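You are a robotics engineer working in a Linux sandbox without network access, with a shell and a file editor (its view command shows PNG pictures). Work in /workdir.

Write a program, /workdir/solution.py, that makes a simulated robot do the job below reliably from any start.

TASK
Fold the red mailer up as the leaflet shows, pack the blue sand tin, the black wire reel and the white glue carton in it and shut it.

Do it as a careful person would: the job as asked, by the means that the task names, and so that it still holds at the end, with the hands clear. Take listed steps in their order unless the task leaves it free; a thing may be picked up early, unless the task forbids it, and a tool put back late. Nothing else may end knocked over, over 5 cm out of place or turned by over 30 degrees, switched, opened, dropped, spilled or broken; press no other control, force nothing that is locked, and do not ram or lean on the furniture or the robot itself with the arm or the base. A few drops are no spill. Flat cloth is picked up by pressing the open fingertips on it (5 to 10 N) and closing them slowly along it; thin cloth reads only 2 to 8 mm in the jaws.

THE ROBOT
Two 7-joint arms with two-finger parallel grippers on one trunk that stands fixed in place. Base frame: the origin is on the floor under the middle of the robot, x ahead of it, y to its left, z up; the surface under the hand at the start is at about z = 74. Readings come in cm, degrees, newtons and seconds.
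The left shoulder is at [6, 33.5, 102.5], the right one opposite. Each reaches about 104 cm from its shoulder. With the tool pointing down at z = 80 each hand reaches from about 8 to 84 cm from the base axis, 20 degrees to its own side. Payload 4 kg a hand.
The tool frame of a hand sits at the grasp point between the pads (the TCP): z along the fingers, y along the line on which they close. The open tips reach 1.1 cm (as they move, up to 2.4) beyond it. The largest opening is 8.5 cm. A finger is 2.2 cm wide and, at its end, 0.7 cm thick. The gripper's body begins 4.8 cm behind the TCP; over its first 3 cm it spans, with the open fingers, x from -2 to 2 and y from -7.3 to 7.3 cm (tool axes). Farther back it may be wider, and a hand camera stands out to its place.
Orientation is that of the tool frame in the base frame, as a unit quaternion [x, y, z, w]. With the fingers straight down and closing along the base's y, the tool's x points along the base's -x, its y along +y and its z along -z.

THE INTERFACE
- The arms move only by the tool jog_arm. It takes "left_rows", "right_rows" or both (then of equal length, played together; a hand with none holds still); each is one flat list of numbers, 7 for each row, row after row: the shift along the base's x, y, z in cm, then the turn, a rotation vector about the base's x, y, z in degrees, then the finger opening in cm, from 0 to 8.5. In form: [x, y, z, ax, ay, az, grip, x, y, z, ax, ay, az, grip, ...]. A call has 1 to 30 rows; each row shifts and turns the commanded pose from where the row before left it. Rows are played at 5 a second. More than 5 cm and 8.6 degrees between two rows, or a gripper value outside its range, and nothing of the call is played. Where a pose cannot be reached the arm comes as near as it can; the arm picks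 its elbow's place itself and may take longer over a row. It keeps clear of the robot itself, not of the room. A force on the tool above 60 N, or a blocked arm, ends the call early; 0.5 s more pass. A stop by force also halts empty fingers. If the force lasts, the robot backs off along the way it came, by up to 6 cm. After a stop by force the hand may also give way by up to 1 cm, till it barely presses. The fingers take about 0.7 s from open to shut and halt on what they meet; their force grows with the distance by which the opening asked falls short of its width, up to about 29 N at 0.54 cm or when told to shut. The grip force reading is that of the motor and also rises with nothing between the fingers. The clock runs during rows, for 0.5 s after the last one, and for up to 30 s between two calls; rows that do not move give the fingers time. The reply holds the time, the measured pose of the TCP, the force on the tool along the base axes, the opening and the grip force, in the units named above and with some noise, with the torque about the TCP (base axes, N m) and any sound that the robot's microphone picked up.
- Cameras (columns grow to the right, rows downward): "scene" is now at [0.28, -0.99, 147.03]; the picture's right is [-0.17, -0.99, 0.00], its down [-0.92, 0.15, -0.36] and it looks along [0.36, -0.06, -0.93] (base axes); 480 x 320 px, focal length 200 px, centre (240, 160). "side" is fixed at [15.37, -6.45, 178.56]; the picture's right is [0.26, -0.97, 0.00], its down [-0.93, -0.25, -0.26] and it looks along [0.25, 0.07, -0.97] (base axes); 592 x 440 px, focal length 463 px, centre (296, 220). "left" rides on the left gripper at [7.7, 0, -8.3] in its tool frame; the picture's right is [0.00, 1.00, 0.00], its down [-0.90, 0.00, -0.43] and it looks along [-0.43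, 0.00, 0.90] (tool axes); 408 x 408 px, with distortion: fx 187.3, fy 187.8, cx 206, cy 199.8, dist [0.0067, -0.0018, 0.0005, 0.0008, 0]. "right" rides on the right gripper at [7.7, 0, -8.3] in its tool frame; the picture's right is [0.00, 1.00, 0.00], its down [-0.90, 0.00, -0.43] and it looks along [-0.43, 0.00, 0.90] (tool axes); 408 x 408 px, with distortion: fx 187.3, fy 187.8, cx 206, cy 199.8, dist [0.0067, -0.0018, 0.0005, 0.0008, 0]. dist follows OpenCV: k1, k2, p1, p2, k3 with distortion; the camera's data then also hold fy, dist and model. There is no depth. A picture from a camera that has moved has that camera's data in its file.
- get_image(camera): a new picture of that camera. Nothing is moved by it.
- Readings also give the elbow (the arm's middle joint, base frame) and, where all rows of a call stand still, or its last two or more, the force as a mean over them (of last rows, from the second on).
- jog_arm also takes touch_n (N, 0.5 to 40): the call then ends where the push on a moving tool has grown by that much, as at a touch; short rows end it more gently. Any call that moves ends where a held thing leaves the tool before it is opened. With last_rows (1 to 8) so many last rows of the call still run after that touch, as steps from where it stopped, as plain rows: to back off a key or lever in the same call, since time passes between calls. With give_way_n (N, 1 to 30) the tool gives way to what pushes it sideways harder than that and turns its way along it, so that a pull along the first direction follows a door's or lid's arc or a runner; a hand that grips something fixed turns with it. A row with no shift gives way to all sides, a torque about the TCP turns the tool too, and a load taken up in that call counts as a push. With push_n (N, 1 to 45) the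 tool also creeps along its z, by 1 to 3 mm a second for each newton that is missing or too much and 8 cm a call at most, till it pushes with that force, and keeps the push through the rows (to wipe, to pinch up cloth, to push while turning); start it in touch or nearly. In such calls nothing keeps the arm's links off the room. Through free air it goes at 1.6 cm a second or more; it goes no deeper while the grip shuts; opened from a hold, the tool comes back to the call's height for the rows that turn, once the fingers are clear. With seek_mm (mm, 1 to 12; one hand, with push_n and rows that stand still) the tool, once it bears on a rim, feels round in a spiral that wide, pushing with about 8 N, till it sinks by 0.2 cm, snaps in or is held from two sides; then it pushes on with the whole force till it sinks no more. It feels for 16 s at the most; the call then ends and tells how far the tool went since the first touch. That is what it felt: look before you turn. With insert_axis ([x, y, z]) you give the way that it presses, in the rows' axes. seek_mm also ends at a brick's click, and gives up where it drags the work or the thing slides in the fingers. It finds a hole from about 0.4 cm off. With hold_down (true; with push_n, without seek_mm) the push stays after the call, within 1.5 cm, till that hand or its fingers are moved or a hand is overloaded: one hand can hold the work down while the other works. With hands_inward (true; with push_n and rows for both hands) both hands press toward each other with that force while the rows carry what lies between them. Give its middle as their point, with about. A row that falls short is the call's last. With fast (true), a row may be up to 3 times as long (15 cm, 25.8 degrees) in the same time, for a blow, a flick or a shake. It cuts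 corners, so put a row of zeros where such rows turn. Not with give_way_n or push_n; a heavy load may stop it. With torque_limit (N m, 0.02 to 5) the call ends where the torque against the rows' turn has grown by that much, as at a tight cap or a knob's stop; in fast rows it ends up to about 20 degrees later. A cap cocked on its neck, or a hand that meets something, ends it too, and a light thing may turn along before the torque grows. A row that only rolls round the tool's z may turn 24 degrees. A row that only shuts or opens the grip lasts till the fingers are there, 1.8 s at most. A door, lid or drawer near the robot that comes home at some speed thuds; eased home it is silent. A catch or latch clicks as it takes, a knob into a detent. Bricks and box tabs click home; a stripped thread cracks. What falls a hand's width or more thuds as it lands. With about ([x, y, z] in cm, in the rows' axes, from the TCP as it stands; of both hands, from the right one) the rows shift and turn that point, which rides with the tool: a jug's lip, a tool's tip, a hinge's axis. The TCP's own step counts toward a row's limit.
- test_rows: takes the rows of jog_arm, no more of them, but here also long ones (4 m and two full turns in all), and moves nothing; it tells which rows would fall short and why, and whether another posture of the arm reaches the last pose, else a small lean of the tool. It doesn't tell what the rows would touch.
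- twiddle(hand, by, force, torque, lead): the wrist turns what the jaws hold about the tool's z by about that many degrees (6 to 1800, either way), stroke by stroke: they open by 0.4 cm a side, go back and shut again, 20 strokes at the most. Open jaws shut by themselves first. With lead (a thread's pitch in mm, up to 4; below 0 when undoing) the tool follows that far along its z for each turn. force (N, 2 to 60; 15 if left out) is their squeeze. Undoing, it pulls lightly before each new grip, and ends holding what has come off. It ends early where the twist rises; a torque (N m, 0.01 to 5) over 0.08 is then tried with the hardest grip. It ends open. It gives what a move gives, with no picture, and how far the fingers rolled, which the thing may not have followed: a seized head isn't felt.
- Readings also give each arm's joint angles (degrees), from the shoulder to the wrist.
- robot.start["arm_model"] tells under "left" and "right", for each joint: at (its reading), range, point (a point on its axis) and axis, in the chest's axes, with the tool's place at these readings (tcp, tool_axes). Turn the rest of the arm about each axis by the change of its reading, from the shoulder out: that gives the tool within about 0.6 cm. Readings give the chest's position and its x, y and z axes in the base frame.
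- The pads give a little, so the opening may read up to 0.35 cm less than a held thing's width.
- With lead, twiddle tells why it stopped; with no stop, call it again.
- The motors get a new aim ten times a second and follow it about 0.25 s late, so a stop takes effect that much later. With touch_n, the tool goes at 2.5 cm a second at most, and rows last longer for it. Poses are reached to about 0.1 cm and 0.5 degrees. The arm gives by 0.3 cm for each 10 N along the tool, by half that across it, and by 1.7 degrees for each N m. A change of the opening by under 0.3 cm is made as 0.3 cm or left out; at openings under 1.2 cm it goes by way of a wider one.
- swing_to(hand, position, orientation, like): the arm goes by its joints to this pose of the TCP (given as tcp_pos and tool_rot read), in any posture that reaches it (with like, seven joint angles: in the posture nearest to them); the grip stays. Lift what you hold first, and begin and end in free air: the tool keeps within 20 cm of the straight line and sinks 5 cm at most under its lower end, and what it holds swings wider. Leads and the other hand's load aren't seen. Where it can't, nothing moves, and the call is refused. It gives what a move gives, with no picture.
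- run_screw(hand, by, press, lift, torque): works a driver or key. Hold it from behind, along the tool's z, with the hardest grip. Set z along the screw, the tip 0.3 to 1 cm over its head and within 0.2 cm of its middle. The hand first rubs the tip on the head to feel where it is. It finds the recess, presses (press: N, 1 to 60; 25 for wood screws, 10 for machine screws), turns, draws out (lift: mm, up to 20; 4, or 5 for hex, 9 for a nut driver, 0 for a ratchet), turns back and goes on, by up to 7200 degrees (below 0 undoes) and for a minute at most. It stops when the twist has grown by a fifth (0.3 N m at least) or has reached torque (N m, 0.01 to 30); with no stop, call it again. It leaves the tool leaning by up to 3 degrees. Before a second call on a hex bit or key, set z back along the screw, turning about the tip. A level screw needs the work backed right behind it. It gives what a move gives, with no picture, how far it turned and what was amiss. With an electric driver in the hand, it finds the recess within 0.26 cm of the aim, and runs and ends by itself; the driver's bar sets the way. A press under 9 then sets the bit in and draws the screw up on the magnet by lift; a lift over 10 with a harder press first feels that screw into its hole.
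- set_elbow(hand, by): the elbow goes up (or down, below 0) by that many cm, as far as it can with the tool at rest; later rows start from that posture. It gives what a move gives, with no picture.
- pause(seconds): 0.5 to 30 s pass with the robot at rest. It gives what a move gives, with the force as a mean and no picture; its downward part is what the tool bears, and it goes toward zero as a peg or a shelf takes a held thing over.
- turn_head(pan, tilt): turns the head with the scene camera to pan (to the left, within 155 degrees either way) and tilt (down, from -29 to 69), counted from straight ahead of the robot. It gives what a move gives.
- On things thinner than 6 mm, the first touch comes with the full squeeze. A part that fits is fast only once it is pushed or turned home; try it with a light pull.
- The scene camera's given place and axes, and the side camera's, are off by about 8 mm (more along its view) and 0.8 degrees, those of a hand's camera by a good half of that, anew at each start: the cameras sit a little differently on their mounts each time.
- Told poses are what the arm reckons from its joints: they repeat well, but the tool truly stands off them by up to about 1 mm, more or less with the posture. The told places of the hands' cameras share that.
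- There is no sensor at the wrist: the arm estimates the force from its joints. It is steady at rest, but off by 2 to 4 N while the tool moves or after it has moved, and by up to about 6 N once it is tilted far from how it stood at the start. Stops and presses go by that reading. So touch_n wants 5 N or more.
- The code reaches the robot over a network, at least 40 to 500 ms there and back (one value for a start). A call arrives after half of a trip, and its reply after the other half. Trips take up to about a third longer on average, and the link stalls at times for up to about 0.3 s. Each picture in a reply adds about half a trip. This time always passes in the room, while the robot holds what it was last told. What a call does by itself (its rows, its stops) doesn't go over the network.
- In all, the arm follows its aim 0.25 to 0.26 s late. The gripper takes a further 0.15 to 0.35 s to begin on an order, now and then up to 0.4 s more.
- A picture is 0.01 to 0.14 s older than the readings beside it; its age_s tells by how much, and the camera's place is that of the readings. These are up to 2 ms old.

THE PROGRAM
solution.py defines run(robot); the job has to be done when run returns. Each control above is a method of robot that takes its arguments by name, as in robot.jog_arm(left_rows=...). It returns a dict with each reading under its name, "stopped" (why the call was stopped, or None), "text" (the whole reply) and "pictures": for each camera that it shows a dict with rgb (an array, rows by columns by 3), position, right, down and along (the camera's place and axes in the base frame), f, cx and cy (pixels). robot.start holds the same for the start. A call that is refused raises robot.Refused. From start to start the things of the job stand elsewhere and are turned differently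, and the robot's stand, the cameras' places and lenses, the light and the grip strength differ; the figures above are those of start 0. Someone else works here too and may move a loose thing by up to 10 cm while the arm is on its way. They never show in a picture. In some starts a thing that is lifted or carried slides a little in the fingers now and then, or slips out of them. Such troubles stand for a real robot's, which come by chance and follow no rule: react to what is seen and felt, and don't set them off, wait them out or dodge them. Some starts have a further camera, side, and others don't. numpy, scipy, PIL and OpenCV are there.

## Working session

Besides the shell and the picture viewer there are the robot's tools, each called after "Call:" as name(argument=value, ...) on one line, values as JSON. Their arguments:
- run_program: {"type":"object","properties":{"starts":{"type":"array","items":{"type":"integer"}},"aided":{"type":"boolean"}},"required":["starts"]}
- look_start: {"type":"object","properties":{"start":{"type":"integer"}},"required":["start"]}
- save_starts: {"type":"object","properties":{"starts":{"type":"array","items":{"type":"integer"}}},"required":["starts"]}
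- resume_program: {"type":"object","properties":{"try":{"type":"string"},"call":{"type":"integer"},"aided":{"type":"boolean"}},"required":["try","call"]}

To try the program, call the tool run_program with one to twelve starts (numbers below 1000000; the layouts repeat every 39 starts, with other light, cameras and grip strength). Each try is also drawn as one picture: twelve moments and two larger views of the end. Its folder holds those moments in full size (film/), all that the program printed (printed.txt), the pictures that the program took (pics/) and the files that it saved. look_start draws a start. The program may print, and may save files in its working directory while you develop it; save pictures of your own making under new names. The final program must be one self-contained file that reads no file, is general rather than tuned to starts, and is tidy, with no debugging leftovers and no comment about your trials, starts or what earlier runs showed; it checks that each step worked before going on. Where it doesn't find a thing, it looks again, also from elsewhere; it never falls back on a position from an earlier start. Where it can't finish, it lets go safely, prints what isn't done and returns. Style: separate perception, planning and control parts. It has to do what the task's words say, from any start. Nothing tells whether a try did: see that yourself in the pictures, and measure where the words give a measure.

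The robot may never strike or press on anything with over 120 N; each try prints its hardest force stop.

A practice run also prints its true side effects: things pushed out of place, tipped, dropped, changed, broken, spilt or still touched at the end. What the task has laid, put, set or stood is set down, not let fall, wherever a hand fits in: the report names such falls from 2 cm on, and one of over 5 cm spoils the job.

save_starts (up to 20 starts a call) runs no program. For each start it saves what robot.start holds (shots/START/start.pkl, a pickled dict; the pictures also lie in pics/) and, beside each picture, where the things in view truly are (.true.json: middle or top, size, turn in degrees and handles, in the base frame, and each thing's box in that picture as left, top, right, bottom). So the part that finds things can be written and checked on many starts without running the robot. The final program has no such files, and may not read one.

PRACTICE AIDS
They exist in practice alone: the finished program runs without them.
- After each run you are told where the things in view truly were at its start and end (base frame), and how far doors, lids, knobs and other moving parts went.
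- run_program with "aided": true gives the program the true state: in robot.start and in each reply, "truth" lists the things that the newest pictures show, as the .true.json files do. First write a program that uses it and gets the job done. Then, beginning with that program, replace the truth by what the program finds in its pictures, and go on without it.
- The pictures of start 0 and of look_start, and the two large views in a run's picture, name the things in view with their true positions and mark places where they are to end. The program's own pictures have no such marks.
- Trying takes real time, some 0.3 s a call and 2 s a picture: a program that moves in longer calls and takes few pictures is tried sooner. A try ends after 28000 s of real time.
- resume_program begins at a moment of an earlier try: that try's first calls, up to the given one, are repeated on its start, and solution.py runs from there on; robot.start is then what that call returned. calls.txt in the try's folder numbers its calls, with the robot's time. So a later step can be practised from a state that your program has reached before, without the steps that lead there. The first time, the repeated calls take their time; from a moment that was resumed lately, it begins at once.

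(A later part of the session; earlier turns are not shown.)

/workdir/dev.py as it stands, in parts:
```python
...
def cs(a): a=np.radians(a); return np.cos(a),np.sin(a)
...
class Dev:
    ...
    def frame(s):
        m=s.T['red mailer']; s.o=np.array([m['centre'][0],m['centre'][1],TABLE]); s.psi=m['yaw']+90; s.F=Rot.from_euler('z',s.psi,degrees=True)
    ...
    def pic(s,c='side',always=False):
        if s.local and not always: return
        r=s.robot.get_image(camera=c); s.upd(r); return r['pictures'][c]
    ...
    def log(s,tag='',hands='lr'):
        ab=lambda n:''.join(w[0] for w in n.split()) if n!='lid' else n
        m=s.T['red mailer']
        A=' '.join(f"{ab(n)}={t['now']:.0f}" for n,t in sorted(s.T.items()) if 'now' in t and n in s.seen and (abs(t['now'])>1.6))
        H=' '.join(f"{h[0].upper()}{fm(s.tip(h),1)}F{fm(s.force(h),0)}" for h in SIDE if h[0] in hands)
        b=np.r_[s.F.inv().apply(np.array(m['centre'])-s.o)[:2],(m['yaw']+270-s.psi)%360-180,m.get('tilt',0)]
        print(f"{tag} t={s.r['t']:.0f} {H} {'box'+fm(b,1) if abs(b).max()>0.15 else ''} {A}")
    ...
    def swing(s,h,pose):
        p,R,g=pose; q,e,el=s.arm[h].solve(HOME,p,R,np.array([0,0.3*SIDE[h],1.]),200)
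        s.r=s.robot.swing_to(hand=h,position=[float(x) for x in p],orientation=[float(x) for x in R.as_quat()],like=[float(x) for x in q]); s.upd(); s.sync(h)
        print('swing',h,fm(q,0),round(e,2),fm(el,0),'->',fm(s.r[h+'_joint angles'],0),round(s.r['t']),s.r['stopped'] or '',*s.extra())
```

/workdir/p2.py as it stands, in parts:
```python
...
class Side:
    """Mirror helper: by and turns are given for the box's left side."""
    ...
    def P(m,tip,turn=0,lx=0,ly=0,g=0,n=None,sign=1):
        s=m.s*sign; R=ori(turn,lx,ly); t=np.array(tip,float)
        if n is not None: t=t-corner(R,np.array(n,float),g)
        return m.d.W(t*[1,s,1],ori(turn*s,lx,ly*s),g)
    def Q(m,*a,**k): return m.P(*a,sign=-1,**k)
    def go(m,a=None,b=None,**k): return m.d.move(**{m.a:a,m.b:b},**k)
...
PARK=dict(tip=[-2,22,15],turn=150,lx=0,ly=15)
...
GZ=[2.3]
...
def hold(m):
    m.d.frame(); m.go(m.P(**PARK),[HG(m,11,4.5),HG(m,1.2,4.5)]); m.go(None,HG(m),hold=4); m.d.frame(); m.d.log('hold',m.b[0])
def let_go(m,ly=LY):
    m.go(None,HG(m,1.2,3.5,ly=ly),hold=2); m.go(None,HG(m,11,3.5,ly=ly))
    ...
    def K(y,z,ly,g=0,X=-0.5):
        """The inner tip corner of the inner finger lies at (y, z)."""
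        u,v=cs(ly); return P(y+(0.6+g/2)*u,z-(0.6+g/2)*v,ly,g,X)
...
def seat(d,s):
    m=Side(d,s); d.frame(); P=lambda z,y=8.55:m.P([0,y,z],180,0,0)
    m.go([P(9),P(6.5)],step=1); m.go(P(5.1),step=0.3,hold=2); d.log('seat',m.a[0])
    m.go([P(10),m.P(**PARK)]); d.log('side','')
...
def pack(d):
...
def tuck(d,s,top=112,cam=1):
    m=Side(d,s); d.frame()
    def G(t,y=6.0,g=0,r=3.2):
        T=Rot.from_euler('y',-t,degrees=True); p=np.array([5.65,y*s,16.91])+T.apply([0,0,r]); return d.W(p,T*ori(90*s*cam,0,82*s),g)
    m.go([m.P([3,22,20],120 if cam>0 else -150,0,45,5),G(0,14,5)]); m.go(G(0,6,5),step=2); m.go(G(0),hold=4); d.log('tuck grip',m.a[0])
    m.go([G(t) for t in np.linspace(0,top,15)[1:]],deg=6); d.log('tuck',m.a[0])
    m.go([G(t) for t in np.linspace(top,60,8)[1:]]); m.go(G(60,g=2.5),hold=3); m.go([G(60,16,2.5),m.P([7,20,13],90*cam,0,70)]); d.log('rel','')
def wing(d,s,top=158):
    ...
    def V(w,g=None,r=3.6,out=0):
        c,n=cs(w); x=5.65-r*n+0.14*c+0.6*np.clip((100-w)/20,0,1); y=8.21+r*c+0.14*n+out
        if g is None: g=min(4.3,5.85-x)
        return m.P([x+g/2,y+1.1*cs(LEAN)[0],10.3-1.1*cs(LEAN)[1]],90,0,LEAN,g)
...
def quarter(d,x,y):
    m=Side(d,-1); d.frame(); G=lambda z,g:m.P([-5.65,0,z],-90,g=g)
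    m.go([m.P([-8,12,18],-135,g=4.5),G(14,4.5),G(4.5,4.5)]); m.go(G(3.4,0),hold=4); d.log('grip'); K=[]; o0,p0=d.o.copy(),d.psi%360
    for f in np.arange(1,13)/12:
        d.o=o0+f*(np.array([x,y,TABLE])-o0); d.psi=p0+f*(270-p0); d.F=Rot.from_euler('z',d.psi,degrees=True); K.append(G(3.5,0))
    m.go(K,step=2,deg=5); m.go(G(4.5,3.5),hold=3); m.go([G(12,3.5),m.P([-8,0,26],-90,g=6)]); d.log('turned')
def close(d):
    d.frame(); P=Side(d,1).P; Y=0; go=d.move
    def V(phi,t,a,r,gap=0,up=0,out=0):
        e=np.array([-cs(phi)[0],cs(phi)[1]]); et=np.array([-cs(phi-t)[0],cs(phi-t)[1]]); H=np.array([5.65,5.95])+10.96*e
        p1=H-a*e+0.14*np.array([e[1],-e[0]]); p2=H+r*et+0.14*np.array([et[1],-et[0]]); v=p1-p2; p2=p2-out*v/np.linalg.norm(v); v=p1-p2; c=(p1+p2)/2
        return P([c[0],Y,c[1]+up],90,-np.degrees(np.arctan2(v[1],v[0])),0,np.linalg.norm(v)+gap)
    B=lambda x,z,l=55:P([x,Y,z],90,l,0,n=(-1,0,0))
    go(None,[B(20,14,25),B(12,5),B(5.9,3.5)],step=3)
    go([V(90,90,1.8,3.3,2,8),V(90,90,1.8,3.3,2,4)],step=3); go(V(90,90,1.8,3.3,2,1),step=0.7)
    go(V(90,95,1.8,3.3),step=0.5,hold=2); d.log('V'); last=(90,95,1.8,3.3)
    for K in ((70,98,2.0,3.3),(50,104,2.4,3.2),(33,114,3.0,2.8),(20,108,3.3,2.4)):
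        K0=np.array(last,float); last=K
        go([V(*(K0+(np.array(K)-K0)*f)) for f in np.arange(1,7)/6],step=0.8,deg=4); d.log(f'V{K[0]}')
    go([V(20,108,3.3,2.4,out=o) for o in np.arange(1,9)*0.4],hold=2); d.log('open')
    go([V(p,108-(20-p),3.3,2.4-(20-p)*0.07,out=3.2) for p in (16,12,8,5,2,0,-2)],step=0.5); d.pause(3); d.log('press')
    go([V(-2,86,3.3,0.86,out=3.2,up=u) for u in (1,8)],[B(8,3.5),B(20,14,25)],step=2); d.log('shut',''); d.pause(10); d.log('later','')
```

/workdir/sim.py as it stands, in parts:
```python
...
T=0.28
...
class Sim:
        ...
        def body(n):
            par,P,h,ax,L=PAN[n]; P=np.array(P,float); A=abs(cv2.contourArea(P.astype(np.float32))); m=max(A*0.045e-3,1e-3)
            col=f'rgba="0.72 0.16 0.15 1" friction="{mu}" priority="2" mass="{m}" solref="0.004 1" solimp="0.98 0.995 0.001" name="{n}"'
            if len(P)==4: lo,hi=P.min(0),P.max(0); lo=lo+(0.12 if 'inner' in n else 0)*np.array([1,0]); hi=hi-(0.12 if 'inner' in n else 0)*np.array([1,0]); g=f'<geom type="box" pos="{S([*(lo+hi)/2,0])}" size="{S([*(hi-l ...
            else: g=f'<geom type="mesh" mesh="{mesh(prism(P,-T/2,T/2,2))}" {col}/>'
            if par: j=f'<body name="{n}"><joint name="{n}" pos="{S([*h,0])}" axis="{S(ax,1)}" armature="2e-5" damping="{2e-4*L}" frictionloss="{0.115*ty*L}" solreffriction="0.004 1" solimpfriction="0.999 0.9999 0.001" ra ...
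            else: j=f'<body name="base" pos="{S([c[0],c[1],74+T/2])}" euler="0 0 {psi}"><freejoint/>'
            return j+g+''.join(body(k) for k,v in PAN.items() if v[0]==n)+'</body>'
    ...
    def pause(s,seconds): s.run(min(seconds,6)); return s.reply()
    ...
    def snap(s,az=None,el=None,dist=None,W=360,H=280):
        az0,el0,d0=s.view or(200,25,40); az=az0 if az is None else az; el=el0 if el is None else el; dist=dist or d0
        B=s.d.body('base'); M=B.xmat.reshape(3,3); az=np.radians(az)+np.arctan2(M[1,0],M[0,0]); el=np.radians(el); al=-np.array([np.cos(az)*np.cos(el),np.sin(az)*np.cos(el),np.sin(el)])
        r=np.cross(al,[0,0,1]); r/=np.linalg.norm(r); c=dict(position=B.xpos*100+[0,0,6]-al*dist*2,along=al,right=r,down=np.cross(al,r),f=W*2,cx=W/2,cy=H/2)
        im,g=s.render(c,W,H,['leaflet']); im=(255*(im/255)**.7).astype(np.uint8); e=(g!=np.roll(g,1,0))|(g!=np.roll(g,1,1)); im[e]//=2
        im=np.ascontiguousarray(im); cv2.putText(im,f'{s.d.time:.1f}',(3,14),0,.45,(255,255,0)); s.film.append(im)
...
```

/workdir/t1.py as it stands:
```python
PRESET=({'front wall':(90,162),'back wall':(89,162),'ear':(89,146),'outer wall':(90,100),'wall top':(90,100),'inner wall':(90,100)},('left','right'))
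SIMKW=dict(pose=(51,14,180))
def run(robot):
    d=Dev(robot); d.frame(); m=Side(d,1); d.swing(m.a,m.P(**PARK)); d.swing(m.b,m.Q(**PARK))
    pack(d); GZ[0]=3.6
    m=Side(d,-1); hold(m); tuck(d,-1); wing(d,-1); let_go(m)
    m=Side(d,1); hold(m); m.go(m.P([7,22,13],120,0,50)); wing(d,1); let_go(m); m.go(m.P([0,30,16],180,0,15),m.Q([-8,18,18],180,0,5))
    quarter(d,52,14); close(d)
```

View /workdir/v/a.png

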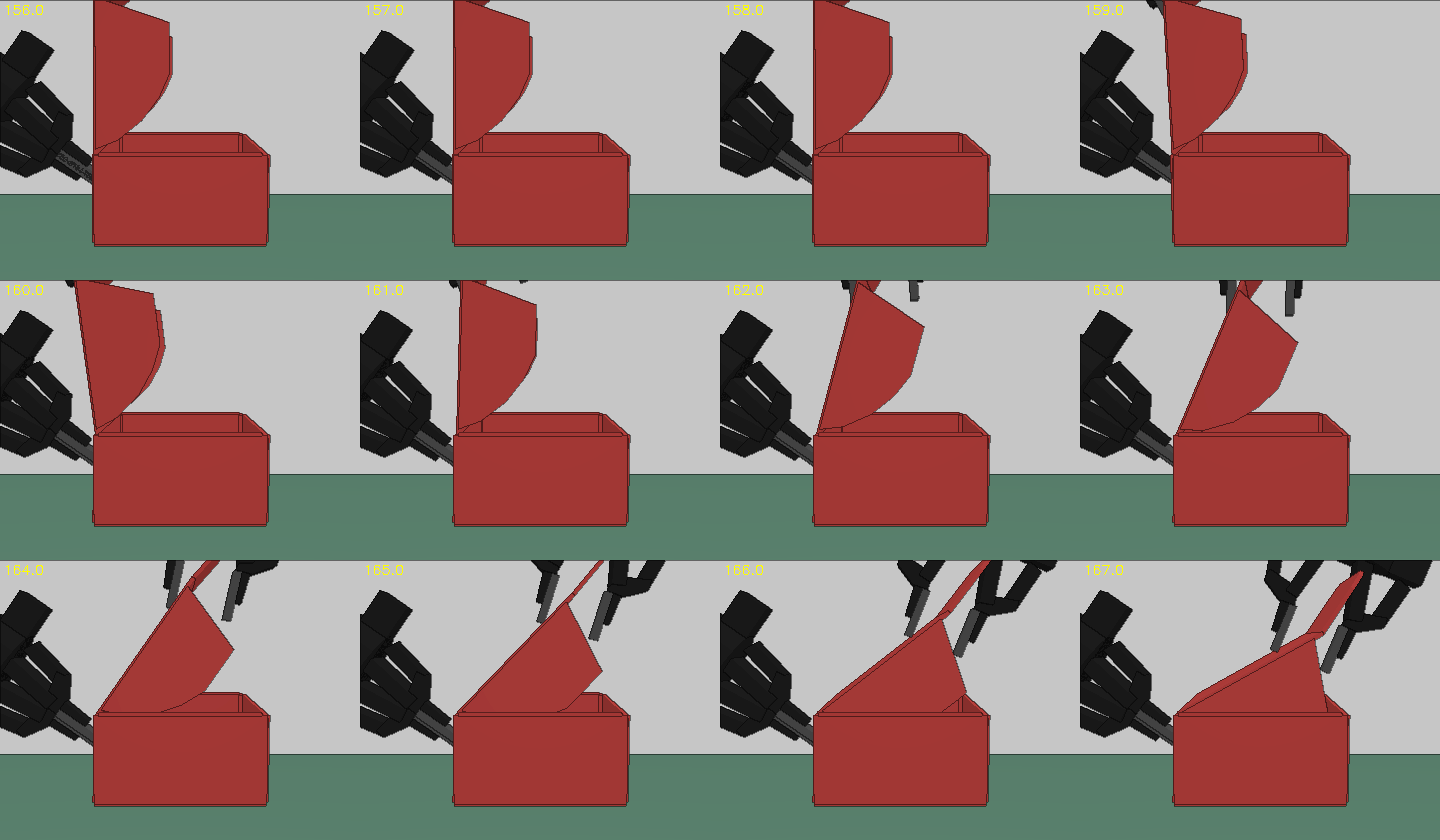

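```bash
cd /workdir; python3 - <<'E'
s=open('p2.py').read()
s=s.replace("p2=p2-out*v/np.linalg.norm(v); v=p1-p2; c=(p1+p2)/2","u=v/np.linalg.norm(v); p2=p2-out*u; p1=p1+gap*u; v=p1-p2; c=(p1+p2)/2")
s=s.replace("np.linalg.norm(v)+gap)","np.linalg.norm(v))")
s=s.replace("go([V(90,90,1.8,3.3,2,8),V(90,90,1.8,3.3,2,4)],step=3); go(V(90,90,1.8,3.3,2,1),step=0.7)","go([V(90,90,1.6,2.7,1.5,9),V(90,90,1.6,2.7,1.5,4)],step=3); go(V(90,90,1.6,3.0,1.2,0),step=0.7)")
open('p2.py','w').write(s)
s=open('sim.py').read()
s=s.replace("B.xpos*100+[0,0,6]-al","B.xpos*100+[0,0,dist*0.27]-al")
open('sim.py','w').write(s)
E
cat dev.py p2.py t1.py > solution.py; python3 sim.py 38 158,1.8,90,5,38 2>&1 | cut -c1-200 | tail -14
```

```text
over t=125 R(5.0,5.5,9.3)F(0,2,0) box(0.0,-0.3,-1.0,0.0) bw=90 fw=90 lbe=90 lfe=90 liw=90 llw=153 low=90 lwt=90 rbe=90 rfe=90 riw=90 rlw=86 row=90 rwt=90 tf=53
rel t=133   bw=90 fw=90 lbe=90 lfe=90 liw=90 llw=88 low=90 lwt=90 rbe=90 rfe=90 riw=90 rlw=86 row=90 rwt=90 tf=53
grip t=143 L(-5.7,0.0,3.5)F(0,0,1) R(0.0,30.4,16.0)F(0,0,0)  bw=89 fw=90 lbe=90 lfe=90 liw=90 llw=87 low=90 lwt=90 rbe=89 rfe=90 riw=90 rlw=86 row=90 rwt=90 tf=53
turned t=152 L(-8.0,0.0,26.0)F(0,0,0) R(30.4,-1.1,16.0)F(0,0,0)  bw=90 fw=89 lbe=90 lfe=90 liw=90 llw=86 low=90 lwt=90 rbe=90 rfe=90 riw=90 rlw=85 row=90 rwt=90 tf=52
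V t=161 L(4.1,0.0,16.2)F(1,0,4) R(6.2,0.0,3.0)F(0,0,0)  bw=92 fw=89 lbe=89 lfe=90 liw=90 llw=86 low=90 lwt=90 lid=10 rbe=90 rfe=90 riw=90 rlw=85 row=90 rwt=90 tf=64
V70 t=162 L(0.6,0.0,15.0)F(-2,0,6) R(6.2,0.0,3.0)F(0,0,0)  bw=92 fw=89 lbe=89 lfe=90 liw=90 llw=86 low=90 lwt=90 lid=30 rbe=90 rfe=90 riw=90 rlw=85 row=90 rwt=90 tf=65
V50 t=164 L(-1.9,0.0,12.5)F(-4,0,5) R(6.4,0.0,3.0)F(2,0,0) box(0.5,0.0,0.0,0.0) bw=92 fw=89 lbe=89 lfe=90 liw=90 llw=87 low=90 lwt=90 lid=51 rbe=90 rfe=90 riw=90 rlw=87 row=89 rwt=90 tf=67
V33 t=166 L(-3.0,0.0,10.0)F(-7,0,4) R(6.6,0.0,3.0)F(5,0,0) box(0.5,0.0,0.0,0.0) bw=89 fw=89 lbe=89 lfe=90 liw=90 llw=88 low=90 lwt=90 lid=70 rbe=90 rfe=90 riw=90 rlw=88 row=89 rwt=90 tf=70
V20 t=168 L(-3.5,0.0,8.2)F(-5,0,2) R(6.5,0.0,3.0)F(4,0,0) box(0.5,0.0,0.0,0.0) bw=91 fw=89 lbe=89 lfe=90 liw=90 llw=88 low=90 lwt=90 lid=78 rbe=90 rfe=90 riw=90 rlw=88 row=89 rwt=90 tf=70
open t=171 L(-4.7,0.0,7.5)F(-1,0,1) R(6.3,0.0,3.0)F(2,0,0) box(0.4,0.0,0.0,0.0) bw=92 fw=89 lbe=89 lfe=90 liw=90 llw=88 low=90 lwt=90 lid=68 rbe=90 rfe=90 riw=90 rlw=88 row=90 rwt=90 tf=67
press t=176 L(-5.3,0.0,5.2)F(0,0,6) R(6.3,0.0,3.0)F(1,0,0) box(0.4,0.0,0.0,0.0) bw=92 fw=92 lbe=89 lfe=90 liw=90 llw=88 low=90 lwt=90 lid=87 rbe=89 rfe=90 riw=90 rlw=88 row=90 rwt=90 tf=53
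shut t=179  box(0.4,0.0,0.0,0.0) bw=92 fw=92 lbe=89 lfe=90 liw=90 llw=88 low=90 lwt=90 lid=49 rbe=89 rfe=90 riw=90 rlw=88 row=90 rwt=90 tf=55
later t=185  box(0.4,0.0,0.0,0.0) bw=92 fw=92 lbe=89 lfe=90 liw=90 llw=88 low=90 lwt=90 lid=49 rbe=89 rfe=90 riw=90 rlw=88 row=90 rwt=90 tf=54
real 24 sim 185 fmax 16
```

View /workdir/v/a.png

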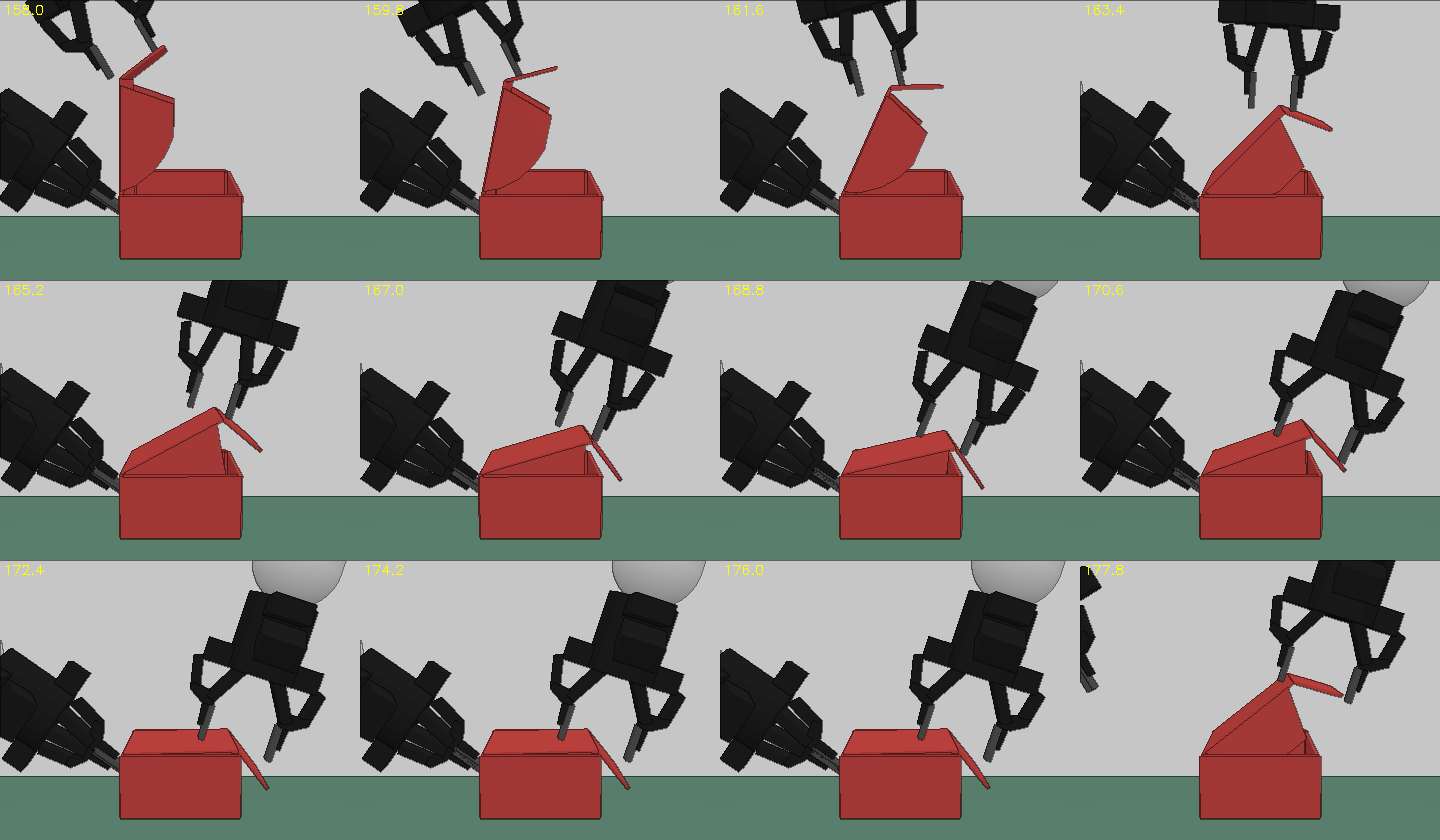

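```bash
cd /workdir; python3 - <<'E'
s=open('p2.py').read()
a=s.index("def close(d)")
s=s[:a]+'''def close(d,ex=0,ez=0):
    d.frame(); P=Side(d,1).P; Y=0; go=d.move
    def V(phi,t,a,r,gap=0,up=0,out=0):
        e=np.array([-cs(phi)[0],cs(phi)[1]]); et=np.array([-cs(phi-t)[0],cs(phi-t)[1]]); H=np.array([5.65,5.95])+10.96*e
        p1=H-a*e+0.14*np.array([e[1],-e[0]]); p2=H+r*et+0.14*np.array([et[1],-et[0]]); v=p1-p2; u=v/np.linalg.norm(v); p2=p2-out*u; p1=p1+gap*u; v=p1-p2; c=(p1+p2)/2
        return P([c[0]+ex,Y,c[1]+up+ez],90,-np.degrees(np.arctan2(v[1],v[0])),0,np.linalg.norm(v))
    B=lambda x,z,l=55:P([x+ex,Y,z],90,l,0,n=(-1,0,0))
    def along(*K,n=6,**k):
        for K0,K1 in zip(K,K[1:]):
            go([V(*(np.array(K0)+np.subtract(K1,K0)*f)) for f in np.arange(1,n+1)/n],step=0.8,deg=4,**k); d.log(f'V{K1[:2]}','l')
    go(None,[B(20,14,25),B(12,5),B(5.8,3.0)],step=3)
    go([V(90,55,0.3,3.9,1.0,9),V(90,55,0.3,3.9,1.0,1.5)],step=3)
    along((90,55,0.3,3.9,1.0,1.5),(87,65,0.8,3.9,1.0,0),(85,85,1.5,3.9,1.0,0),(85,104,2.5,3.9,0.3,0),(70,108,2.8,3.8,0,0),(50,112,3.2,3.6,0,0),(33,116,3.6,3.2,0,0),(20,108,3.6,2.6,0,0))
    go([V(20,108,3.6,2.6,out=o) for o in np.arange(1,9)*0.4],hold=2); d.log('open','l')
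    go([V(p,108-(20-p),3.6,2.6-(20-p)*0.07,out=3.2) for p in (16,12,8,5,2,0,-2,-4)],step=0.5); d.pause(4); d.log('press','l')
    go([V(-4,84,3.6,0.92,out=3.2,up=u) for u in (1,8)],[B(8,3.5),B(20,14,25)],step=2); d.log('shut',''); d.pause(6); d.log('later','')
'''
open('p2.py','w').write(s)
s=open('dev.py').read()
s=s.replace("if 'now' in t and n in s.seen and (abs(t['now'])>1.6))","if 'now' in t and n in s.seen and abs(t['now']-s.last.get(n,0))>1.6); s.last.update({n:t['now'] for n,t in s.T.items() if 'now' in t and n in s.seen and abs(t['now']-s.last.get(n,0))>1.6})")
s=s.replace("s.T={};","s.T={}; s.last={};")
open('dev.py','w').write(s)
E
cat > t4.py <<'E'
import os
PRESET=({'front wall':(90,162),'back wall':(89,162),'ear':(89,146),'outer wall':(90,100),'wall top':(90,100),'inner wall':(90,100),'lid wing':(87,153),'tuck flap':(float(os.environ.get('TR',50)),111)},('left','right'))
SIMKW=dict(pose=(52,14,270))
def run(robot):
    for n,p in (('blue sand tin',(2.3,-3.9)),('black wire reel',(2.3,2.7)),('white glue carton',(-2.7,0))):
        a=robot.m.body(n).jntadr[0]; a=robot.m.jnt_qposadr[a]; robot.d.qpos[a:a+7]=[(52+p[1])/100,(14-p[0])/100,0.76,1,0,0,0]
    d=Dev(robot); d.frame(); P=Side(d,1).P; d.swing('left',P([-8,0,26],90)); d.swing('right',P([25,0,16],90))
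    close(d,float(os.environ.get('EX',0)),float(os.environ.get('EZ',0)))
E
cat dev.py p2.py t4.py > solution.py; python3 sim.py 38 9,1.8,90,5,38 2>&1 | cut -c1-200 | tail -14; for e in "0.5 0" "-0.5 0" "0 0.3" "0 -0.3"; do set -- $e; echo EX $1 EZ $2; EX=$1 EZ=$2 python3 sim.py 38 | grep -E "V\(85, 104|V\(33|V\(20|press|later|shut" | cut -c1-150; done
```

```text
elbow right (37,-28,130) (11,49,2,103,-76,51,53) 5
elbow left (27,19,136) (36,36,2,64,18,93,-35) 8
V(87, 65) t=12 L(3.8,0.0,17.1)F(0,0,1)  bw=92 fw=90 lbe=89 lfe=89 liw=90 llw=87 low=90 lwt=90 lid=3 rbe=89 rfe=89 riw=90 rlw=87 row=90 rwt=90 tf=58
V(85, 85) t=14 L(3.3,0.0,16.2)F(0,0,3)  lid=5 tf=78
V(85, 104) t=16 L(3.1,0.0,15.3)F(-1,0,4)  tf=100
V(70, 108) t=17 L(0.9,0.0,14.1)F(0,0,4)  lid=16 tf=106
V(50, 112) t=19 L(-1.3,0.0,11.9)F(-2,0,5)  lid=36 tf=110
V(33, 116) t=21 L(-2.5,0.0,9.7)F(-3,0,4) box(0.3,0.0,0.0,0.0) lid=54
V(20, 108) t=23 L(-3.0,0.0,8.7)F(1,0,13) box(0.3,0.0,0.0,0.0) lid=62 tf=104
open t=26 L(-4.5,0.0,7.5)F(0,0,3) box(0.3,0.0,0.0,0.0) lid=66 tf=70
press t=32 L(-5.1,0.0,5.0)F(0,0,9) box(0.2,0.0,0.0,0.0) fw=92 lid=87 tf=54
shut t=35  box(0.2,0.0,0.0,0.0) lid=50 tf=59
later t=41  box(0.2,0.0,0.0,0.0) 
real 7 sim 41 fmax 15
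EX 0.5 EZ 0
V(85, 104) t=16 L(3.6,0.0,15.3)F(-1,0,4)  tf=102
V(33, 116) t=21 L(-1.9,0.0,9.7)F(-2,0,5)  lid=50 tf=120
V(20, 108) t=23 L(-2.7,0.0,8.1)F(-2,0,3) box(0.2,0.0,0.0,0.0) lid=65 tf=114
press t=32 L(-4.6,0.0,4.6)F(0,0,3) box(-0.5,0.0,0.0,0.0) lid=92 tf=88
shut t=35  box(-0.5,0.0,0.0,0.0) 
later t=41  box(-0.5,0.0,0.0,0.0) 
EX -0.5 EZ 0
V(85, 104) t=16 L(2.6,0.0,15.3)F(-1,0,3) box(-0.2,0.0,0.0,0.0) tf=99
V(33, 116) t=21 L(-3.0,0.0,9.7)F(-3,0,4) box(-0.2,0.0,0.0,0.0) lid=54 tf=109
V(20, 108) t=23 L(-3.5,0.0,8.7)F(0,0,13) box(-0.2,0.0,0.0,0.0) lid=62 tf=103
press t=32 L(-5.6,0.0,5.0)F(0,0,9) box(-0.2,0.0,0.0,0.0) fw=92 lid=87 tf=53
shut t=35  box(-0.2,0.0,0.0,0.0) lid=50 tf=57
later t=41  box(-0.2,0.0,0.0,0.0) 
EX 0 EZ 0.3
V(85, 104) t=16 L(3.1,0.0,15.5)F(-1,0,3)  tf=96
V(33, 116) t=21 L(-2.5,0.0,10.0)F(-3,0,4) box(0.3,0.0,0.0,0.0) lid=52
V(20, 108) t=23 L(-3.1,0.0,8.8)F(-1,0,10) box(0.3,0.0,0.0,0.0) lid=61 tf=101
press t=32 L(-5.7,0.0,5.2)F(-9,0,6) box(0.5,0.0,0.0,0.0) bw=89 lid=89 tf=29
shut t=35  box(1.3,0.0,0.0,0.0) bw=92 lid=51 tf=47
later t=41  box(1.3,0.0,0.0,0.0) 
EX 0 EZ -0.3
V(85, 104) t=16 L(3.1,0.0,15.0)F(-1,0,4)  tf=104
V(33, 116) t=21 L(-2.4,0.0,9.4)F(-3,0,4) box(0.3,0.0,0.0,0.0) lid=56
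V(20, 108) t=23 L(-3.2,0.0,7.8)F(-2,0,3) box(0.3,0.0,0.0,0.0) lid=69 tf=103
press t=32 L(-5.1,0.0,4.5)F(0,0,6) box(-0.5,0.0,0.0,0.0) lid=92 tf=88
shut t=35  box(-0.5,0.0,0.0,0.0) 
later t=41  box(-0.5,0.0,0.0,0.0) 
```

```bash
cd /workdir; sed -i 's/(50,112,3.2,3.6,0,0),(33,116,3.6,3.2,0,0),(20,108,3.6,2.6,0,0)/(50,116,3.2,3.6,0,0),(33,124,3.6,3.2,0,0),(20,116,3.6,2.6,0,0)/; s/V(20,108,3.6,2.6,out=o)/V(20,116,3.6,2.6,out=o)/; s/V(p,108-(20-p),3.6/V(p,116-(20-p),3.6/; s/V(-4,84,3.6/V(-4,92,3.6/' p2.py; cat dev.py p2.py t4.py > solution.py; for e in "0 0" "0.5 0" "-0.5 0" "0 0.3" "0 -0.3"; do set -- $e; echo EX $1 EZ $2; EX=$1 EZ=$2 python3 sim.py 38 | grep -E "V\(33|V\(20|press|later|shut|touch" | cut -c1-150; done; tail -4 runs/021_start38/calls.txt
cat > t3.py <<'E'
START=38
def run(robot):
    d=Dev(robot); d.pic('side'); d.frame(); d.g['left']=0; d.log('start')
    m=Side(d,1); seat(d,1); let_go(m); m.go(None,m.Q(**PARK)); d.pic('left')
    pack(d); GZ[0]=3.6
    m=Side(d,-1); hold(m); tuck(d,-1); wing(d,-1); let_go(m)
    m=Side(d,1); hold(m); m.go(m.P([7,22,13],120,0,50)); wing(d,1); let_go(m); m.go(m.P([0,30,16],180,0,15),m.Q([-8,18,18],180,0,5))
    quarter(d,52,14); d.pic('side'); close(d); d.pic('left'); d.pic('side'); d.pic('right')
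E
cat dev.py p2.py t3.py > solution.py
```

```text
EX 0 EZ 0
V(33, 124) t=21 L(-2.2,0.0,9.7)F(-3,0,4) box(0.3,0.0,0.0,0.0) lid=54 tf=118
V(20, 116) t=23 L(-3.1,0.0,8.1)F(-3,0,3) box(0.3,0.0,0.0,0.0) lid=67 tf=108
press t=32 L(-5.0,0.0,4.5)F(0,0,2) box(-0.4,0.0,0.0,0.0) lid=91 tf=88
shut t=35  box(-0.4,0.0,0.0,0.0) 
later t=41  box(-0.4,0.0,0.0,0.0) 
EX 0.5 EZ 0
V(33, 124) t=21 L(-1.7,0.0,9.7)F(-2,0,4)  lid=51 tf=127
V(20, 116) t=23 L(-2.5,0.0,8.1)F(-2,0,4) box(0.3,0.0,0.0,0.0) lid=65 tf=119
press t=32 L(-4.5,0.0,4.5)F(0,0,2)  lid=92 tf=88
shut t=35   
later t=41   
EX -0.5 EZ 0
V(33, 124) t=21 L(-2.8,0.0,9.7)F(-3,0,4) box(-0.2,0.0,0.0,0.0) lid=54 tf=117
V(20, 116) t=23 L(-3.6,0.0,8.1)F(-3,0,3) box(-0.2,0.0,0.0,0.0) lid=67 tf=107
press t=32 L(-5.5,0.0,4.5)F(0,0,2) box(-1.0,0.0,0.0,0.0) lid=91 tf=88
shut t=35  box(-1.0,0.0,0.0,0.0) 
later t=41  box(-1.0,0.0,0.0,0.0) 
EX 0 EZ 0.3
V(33, 124) t=21 L(-2.3,0.0,10.0)F(-3,0,4) box(0.3,0.0,0.0,0.0) lid=52 tf=115
V(20, 116) t=23 L(-3.1,0.0,8.4)F(-3,0,3) box(0.3,0.0,0.0,0.0) lid=65 tf=106
press t=32 L(-5.0,0.0,5.0)F(0,0,5) box(-0.5,0.0,0.0,0.0) fw=92 lid=86 tf=59
shut t=35  box(-0.5,0.0,0.0,0.0) lid=50 tf=62
later t=41  box(-0.5,0.0,0.0,0.0) 
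EX 0 EZ -0.3
V(33, 124) t=21 L(-2.2,0.0,9.4)F(-3,0,4) box(0.2,0.0,0.0,0.0) lid=56 tf=120
V(20, 116) t=23 L(-3.0,0.0,7.8)F(-2,0,3) box(0.3,0.0,0.0,0.0) lid=69 tf=111
press t=32 L(-5.0,0.0,4.5)F(0,0,6) box(-0.5,0.0,0.0,0.0) lid=92 tf=88
shut t=35  box(-0.5,0.0,0.0,0.0) 
later t=41  box(-0.5,0.0,0.0,0.0) 
110 301.1 s pause
111 301.2 s get_image
112 301.3 s get_image
113 301.3 s get_image
```

```bash
cd /workdir; python3 - <<'E'
s=open('p2.py').read()
s=s.replace("(20,116,3.6,2.6,0,0))","(22,120,3.6,2.7,0,0),(14,110,3.3,1.9,0,0))")
s=s.replace("V(20,116,3.6,2.6,out=o)","V(14,110,3.3,1.9,out=o)")
s=s.replace("V(p,116-(20-p),3.6,2.6-(20-p)*0.07,out=3.2) for p in (16,12,8,5,2,0,-2,-4)","V(p,110-(14-p),3.3,1.9-(14-p)*0.05,out=3.2) for p in (11,8,5,2,0,-2,-4)")
s=s.replace("V(-4,92,3.6,0.92,","V(-4,92,3.3,1.0,")
open('p2.py','w').write(s)
E
cat dev.py p2.py t4.py > solution.py; for e in "0 0" "0 0.4" "0 -0.4"; do set -- $e; echo EX $1 EZ $2; EX=$1 EZ=$2 python3 sim.py 38 | grep -E "V\(33|V\(14|press|later|shut|touch" | cut -c1-150; done; cat dev.py p2.py t3.py > solution.py
```

```text
EX 0 EZ 0
V(33, 124) t=21 L(-2.2,0.0,9.7)F(-3,0,4) box(0.3,0.0,0.0,0.0) lid=54 tf=118
V(14, 110) t=25 L(-3.5,0.0,7.5)F(-2,0,3) box(0.3,0.0,0.0,0.0) lid=73 tf=102
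press t=33 L(-5.1,0.0,4.4)F(0,0,2) box(0.2,0.0,0.0,0.0) lid=91 tf=88
shut t=36  box(0.2,0.0,0.0,0.0) 
later t=42  box(0.2,0.0,0.0,0.0) 
EX 0 EZ 0.4
V(33, 124) t=21 L(-2.3,0.0,10.1)F(-3,0,4) box(0.3,0.0,0.0,0.0) lid=52 tf=114
V(14, 110) t=25 L(-3.4,0.0,7.9)F(-1,0,3) box(0.3,0.0,0.0,0.0) lid=70 tf=103
press t=33 L(-5.1,0.0,4.8)F(0,0,2) box(0.2,0.0,0.0,0.0) lid=88 tf=91
shut t=36  box(0.2,0.0,0.0,0.0) 
later t=42  box(0.2,0.0,0.0,0.0) 
EX 0 EZ -0.4
V(33, 124) t=21 L(-2.2,0.0,9.3)F(-3,0,4) box(0.2,0.0,0.0,0.0) lid=56 tf=121
V(14, 110) t=25 L(-3.5,0.0,7.1)F(-2,0,3) box(0.3,0.0,0.0,0.0) lid=76 tf=103
press t=33 L(-5.1,0.0,4.3)F(0,0,7) box(0.2,0.0,0.0,0.0) lid=92 tf=88
shut t=36  box(0.2,0.0,0.0,0.0) 
later t=42  box(0.2,0.0,0.0,0.0) 
```

Call:
resume_program(try="021_start38", call=110, aided=true)

```text
start 38: the program crashed; ended at 315 s after 10 calls; force stops 0; side effects: none; picture: runs/022_start38/film.png
truly, at the start (base frame, cm): red mailer middle [54.8, 10.7, 74.1], turned -84.0 degrees; blue sand tin middle [48.9, -29.7, 76.5], turned -40.0 degrees; red mailer inside top [55.2, 10.7, 74.3], turned -84.0 degrees; black wire reel middle [53.8, -23.9, 76.3], turned -40.0 degrees; white glue carton middle [58.4, -18.5, 76.3], turned -40.0 degrees; refill goods board middle [53.5, -24.2, 74.5], turned -40.0 degrees; red mailer left outer wall middle [53.5, 22.8, 74.1], turned to -0.0 degrees (shut 90.0, open 0.0); red mailer left front ear middle [45.3, 21.2, 74.1], turned to -0.0 degrees (shut 90.0, open 0.0); red mailer left wall top middle [53.2, 26.0, 74.1], turned to 0.0 degrees (shut 90.0, open 0.0); red mailer left inner wall middle [52.9, 29.2, 74.1], turned to 0.0 degrees (shut 90.0, open 0.0); red mailer front wall middle [46.4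, 9.7, 74.1], turned to 0.0 degrees (shut 90.0, open 0.0); red mailer left back ear middle [62.0, 23.0, 74.1], turned to 0.0 degrees (shut 90.0, open 0.0); red mailer back wall middle [63.4, 11.6, 74.1], turned to -0.0 degrees (shut 90.0, open 0.0); red mailer left lid wing middle [70.7, 22.7, 74.1], turned to 0.0 degrees (shut 90.0, open 0.0); red mailer right front ear middle [47.7, -1.7, 74.1], turned to -0.0 degrees (shut 90.0, open 0.0); red mailer right outer wall middle [56.1, -1.5, 74.1], turned to -0.0 degrees (shut 90.0, open 0.0)
truly, at the end (base frame, cm): red mailer middle [51.2, 15.2, 74.1], turned 91.0 degrees; blue sand tin middle [48.9, -29.7, 76.5], turned -40.0 degrees; red mailer inside top [50.8, 15.2, 74.3], turned 91.0 degrees; black wire reel middle [53.8, -23.9, 76.3], turned -40.0 degrees; white glue carton middle [58.8, -16.6, 76.3], turned -40.0 degrees; red mailer right lid wing middle [45.3, 25.5, 85.5], turned to -1.0 degrees (shut 90.0, open 0.0); red mailer left lid wing middle [45.6, 4.8, 85.5], turned to 1.5 degrees (shut 90.0, open 0.0); red mailer right wall top middle [51.1, 24.2, 80.0], turned to 80.6 degrees (shut 90.0, open 0.0); red mailer left wall top middle [51.3, 6.2, 80.0], turned to 86.7 degrees (shut 90.0, open 0.0); red mailer right outer wall middle [51.1, 24.6, 77.1], turned to 89.6 degrees (shut 90.0, open 0.0); red mailer right inner wall middle [51.1, 23.8, 77.2], turned to 98.6 degrees (shut 90.0, open 0.0); red mailer left outer wall middle [51.3, 5.8, 77.1], turned to 89.5 degrees (shut 90.0, open 0.0); red mailer right back ear middle [47.9, 24.2, 76.9], turned to 89.5 degrees (shut 90.0, open 0.0); red mailer left inner wall middle [51.3, 6.6, 77.1], turned to 92.6 degrees (shut 90.0, open 0.0); red mailer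 left back ear middle [48.1, 6.2, 76.9], turned to 89.5 degrees (shut 90.0, open 0.0); refill goods board middle [53.5, -24.2, 74.5], turned -40.0 degrees
truly, parts that move: red mailer left outer wall turns from 90 (shut) to 0 (open) degrees: -0 at the start, -0 to 90.4 on the way, 89.5 at the end; red mailer left front ear turns from 90 (shut) to 0 (open) degrees: -0 at the start, -0 to 90 on the way, 89.5 at the end; red mailer left wall top turns from 90 (shut) to 0 (open) degrees: 0 at the start, 0 to 99.4 on the way, 86.7 at the end; red mailer left inner wall turns from 90 (shut) to 0 (open) degrees: 0 at the start, 0 to 110 on the way, 92.6 at the end; red mailer front wall turns from 90 (shut) to 0 (open) degrees: 0 at the start, 0 to 90.3 on the way, 90.2 at the end; red mailer left back ear turns from 90 (shut) to 0 (open) degrees: 0 at the start, 0 to 90.1 on the way, 89.5 at the end; red mailer back wall turns from 90 (shut) to 0 (open) degrees: -0 at the start, -0 to 89.3 on the way, 89.3 at the end; red mailer left lid wing turns from 90 (shut) to 0 (open) degrees: 0 at the start, 0 to 1.5 on the way, 1.5 at the end
start t=301 L(-5.6,-2.0,2.4)F(0,1,4) R(-1.9,21.9,14.9)F(0,1,0)  bw=88 fw=90 lfe=90 liw=100 low=90 lwt=79 rbe=90 rfe=90 riw=99 row=90 rwt=81
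  >> heard: click, click
seat t=308 R(0.0,8.6,6.0)F(3,3,15)  lbe=90 liw=93 lwt=87
side t=310   
Traceback (most recent call last):
  File "solution.py", line 307, in run
    pack(d); GZ[0]=3.6
    ~~~~^^^
  File "solution.py", line 255, in pack
    t=d.T[n]; c=np.array([*t['centre'][:2],75.0]); tau=(d.T['refill goods board']['yaw']+180)%180-90
                                                        ~~~^^^^^^^^^^^^^^^^^^^^^^
KeyError: 'refill goods board'
```

```bash
cd /workdir; sed -i "s/tau=(d.T\['refill goods board'\]\['yaw'\]+180)%180-90/tau=(t['yaw']+180)%180-90/" p2.py; tail -5 runs/022_start38/calls.txt; sed -i 's/m=Side(d,1); seat(d,1); let_go(m); m.go(None,m.Q(\*\*PARK)); d.pic(.left.)/d.pic("scene"); d.pic("right"); print(list(d.T))/; s/d.g\[.left.\]=0; //' t3.py; cat dev.py p2.py t3.py > solution.py; cat t3.py
```

```text
116 312.6 s jog_arm
117 314.7 s jog_arm
118 314.8 s get_image
119 314.8 s get_image
120 314.9 s get_image
START=38
def run(robot):
    d=Dev(robot); d.pic('side'); d.frame(); d.log('start')
    d.pic("scene"); d.pic("right"); print(list(d.T))
    pack(d); GZ[0]=3.6
    m=Side(d,-1); hold(m); tuck(d,-1); wing(d,-1); let_go(m)
    m=Side(d,1); hold(m); m.go(m.P([7,22,13],120,0,50)); wing(d,1); let_go(m); m.go(m.P([0,30,16],180,0,15),m.Q([-8,18,18],180,0,5))
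    quarter(d,52,14); d.pic('side'); close(d); d.pic('left'); d.pic('side'); d.pic('right')
```

Call:
resume_program(try="022_start38", call=117, aided=true)

```text
start 38: the program ran to its end; ended at 539 s after 110 calls; force stops 0; side effects: none; picture: runs/023_start38/film.png
truly, at the start (base frame, cm): red mailer middle [54.8, 10.7, 74.1], turned -84.0 degrees; blue sand tin middle [48.9, -29.7, 76.5], turned -40.0 degrees; red mailer inside top [55.2, 10.7, 74.3], turned -84.0 degrees; black wire reel middle [53.8, -23.9, 76.3], turned -40.0 degrees; white glue carton middle [58.4, -18.5, 76.3], turned -40.0 degrees; refill goods board middle [53.5, -24.2, 74.5], turned -40.0 degrees; red mailer left outer wall middle [53.5, 22.8, 74.1], turned to -0.0 degrees (shut 90.0, open 0.0); red mailer left front ear middle [45.3, 21.2, 74.1], turned to -0.0 degrees (shut 90.0, open 0.0); red mailer left wall top middle [53.2, 26.0, 74.1], turned to 0.0 degrees (shut 90.0, open 0.0); red mailer left inner wall middle [52.9, 29.2, 74.1], turned to 0.0 degrees (shut 90.0, open 0.0); red mailer front wall middle [46.4, 9.7, 74.1], turned to 0.0 degrees (shut 90.0, open 0.0); red mailer left back ear middle [62.0, 23.0, 74.1], turned to 0.0 degrees (shut 90.0, open 0.0); red mailer back wall middle [63.4, 11.6, 74.1], turned to -0.0 degrees (shut 90.0, open 0.0); red mailer left lid wing middle [70.7, 22.7, 74.1], turned to 0.0 degrees (shut 90.0, open 0.0); red mailer right front ear middle [47.7, -1.7, 74.1], turned to -0.0 degrees (shut 90.0, open 0.0); red mailer right outer wall middle [56.1, -1.5, 74.1], turned to -0.0 degrees (shut 90.0, open 0.0)
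truly, at the end (base frame, cm): red mailer middle [51.8, 14.1, 74.1], turned -180.0 degrees; red mailer lid middle [51.8, 14.1, 79.7], turned to 91.2 degrees (shut 90.0, open 0.0); red mailer front wall middle [51.8, 19.8, 77.0], turned to 89.2 degrees (shut 90.0, open 0.0); red mailer tuck flap middle [51.8, 19.5, 76.9], turned to 88.4 degrees (shut 90.0, open 0.0); red mailer right wall top middle [42.8, 14.1, 80.0], turned to 81.1 degrees (shut 90.0, open 0.0); red mailer left wall top middle [60.8, 14.1, 80.0], turned to 86.7 degrees (shut 90.0, open 0.0); red mailer right lid wing middle [43.6, 14.1, 77.6], turned to 90.2 degrees (shut 90.0, open 0.0); red mailer left lid wing middle [60.0, 14.1, 77.6], turned to 91.2 degrees (shut 90.0, open 0.0); red mailer left front ear middle [60.8, 17.3, 77.0], turned to 89.5 degrees (shut 90.0, open 0.0); red mailer right inner wall middle [43.2, 14.1, 77.2], turned to 98.1 degrees (shut 90.0, open 0.0); red mailer left inner wall middle [60.4, 14.1, 77.1], turned to 92.5 degrees (shut 90.0, open 0.0); red mailer right outer wall middle [42.5, 14.1, 77.1], turned to 89.6 degrees (shut 90.0, open 0.0); red mailer left outer wall middle [61.2, 14.1, 77.1], turned to 89.5 degrees (shut 90.0, open 0.0); red mailer back wall middle [51.8, 8.5, 77.1], turned to 91.2 degrees (shut 90.0, open 0.0); refill goods board middle [53.5, -24.2, 74.5], turned -40.0 degrees; mailer leaflet middle [95.3, 18.2, 87.3], turned -89.0 degrees
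truly, parts that move: red mailer left outer wall turns from 90 (shut) to 0 (open) degrees: -0 at the start, -0 to 90.4 on the way, 89.5 at the end; red mailer left front ear turns from 90 (shut) to 0 (open) degrees: -0 at the start, -0 to 90 on the way, 89.5 at the end; red mailer left wall top turns from 90 (shut) to 0 (open) degrees: 0 at the start, 0 to 86.7 on the way, 86.7 at the end; red mailer left inner wall turns from 90 (shut) to 0 (open) degrees: 0 at the start, 0 to 100.1 on the way, 92.5 at the end; red mailer front wall turns from 90 (shut) to 0 (open) degrees: 0 at the start, 0 to 90.4 on the way, 89.2 at the end; red mailer left back ear turns from 90 (shut) to 0 (open) degrees: 0 at the start, 0 to 90.1 on the way, 89.5 at the end; red mailer back wall turns from 90 (shut) to 0 (open) degrees: -0 at the start, -0 to 91.3 on the way, 91.2 at the end; red mailer left lid wing turns from 90 (shut) to 0 (open) degrees: 0 at the start, 0 to 157 on the way, 91.2 at the end
 hand out of reach, approached as far as the arm can: row 1
elbow right (30,-3,120) (52,65,32,36,-42,90,-31) 338 right hand out of reach, approached as far as the arm can: row 1
set t=343 R(2.4,-3.8,1.7)F(-1,0,2)  bw=89 fw=90 lbe=90
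elbow right (30,-4,120) (51,64,28,36,-39,89,-32) 346 right hand out of reach, approached as far as the arm can: row 1
  in box (2.3,-3.7,1.8) 0
black wire reel 4.79 18.5
 load [-1.2, 0.1, -1.4]
elbow right (35,-8,121) (42,64,20,34,-23,95,-30) 365 right hand out of reach, approached as far as the arm can: row 1
set t=371 R(2.4,2.6,1.4)F(1,-1,0)  
elbow right (32,-6,122) (48,62,16,38,-20,91,-36) 374 right hand out of reach, approached as far as the arm can: row 1
  in box (2.3,2.6,1.6) 0
white glue carton 6.53 17.4
 load [0.2, 0.4, 0.0]
set t=392 R(-2.8,0.0,1.5)F(2,0,1)  
  in box (-2.7,-0.1,1.6) 0
hold t=400 R(-5.7,2.0,3.5)F(1,-1,2)  
elbow left (31,44,135) (-23,40,18,92,-46,93,-8) 404 left hand out of reach, approached as far as the arm can: row 1
tuck grip t=409 L(5.7,-6.1,20.0)F(3,-1,2)  
elbow left (40,46,124) (-21,59,8,96,-63,103,-67) 412 left hand out of reach, approached as far as the arm can: row 1
elbow left (41,49,120) (-23,65,2,90,-62,104,-104) 416 left hand out of reach, approached as far as the arm can: row 1
tuck t=419 L(2.6,-6.0,15.8)F(0,-2,8)  lid=2 tf=110
rel t=426   
wing t=430 L(4.3,-8.2,9.2)F(4,-5,2) box(-0.1,0.2,0.0,0.0) rlw=96
over t=439 L(5.0,-5.4,9.2)F(1,-3,2)  lid=-0 rlw=155
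rel t=447   
hold t=454 L(-5.6,-2.0,3.5)F(0,-1,2)  rlw=90
wing t=461 R(4.2,8.1,9.2)F(-2,1,0) box(0.0,-0.1,0.0,1.0) llw=99
over t=470 R(5.0,5.4,9.1)F(-1,2,1) box(0.0,-0.1,-1.0,0.0) llw=157
rel t=477   
grip t=488 L(-5.6,-0.1,3.2)F(-1,1,3) R(0.1,30.4,15.8)F(-1,-1,0)  
turned t=497 L(-8.1,-0.1,25.8)F(2,0,3) R(29.1,-0.4,15.8)F(-1,1,0) box(-0.2,-0.2,0.0,0.0) llw=91 tf=55
elbow left (28,21,136) (30,37,-8,65,24,94,-40) 502 left hand out of reach, approached as far as the arm can: row 1
V(87, 65) t=506 L(3.8,-0.1,16.9)F(1,0,3)  lid=2 tf=67
V(85, 85) t=508 L(3.3,-0.1,16.0)F(1,1,3)  lid=5 tf=84
V(85, 104) t=510 L(3.1,-0.1,15.0)F(0,0,6)  tf=102
V(70, 108) t=512 L(0.8,-0.1,14.0)F(0,0,4)  bw=91 lid=15
V(50, 116) t=515 L(-1.2,-0.1,11.6)F(2,-5,5)  lid=38 tf=119
V(33, 124) t=516 L(-2.2,0.0,9.5)F(-3,-1,7)  lid=55
V(22, 120) t=518 L(-2.9,0.0,8.1)F(-1,-4,6)  lid=66 tf=113
V(14, 110) t=520 L(-3.4,-0.1,7.3)F(1,0,4)  lid=74 tf=106
open t=522 L(-4.9,-0.1,6.7)F(2,-1,3)  tf=101
press t=529 L(-5.2,-0.1,4.4)F(1,-3,8)  lid=91 tf=88
shut t=532   
later t=538
```

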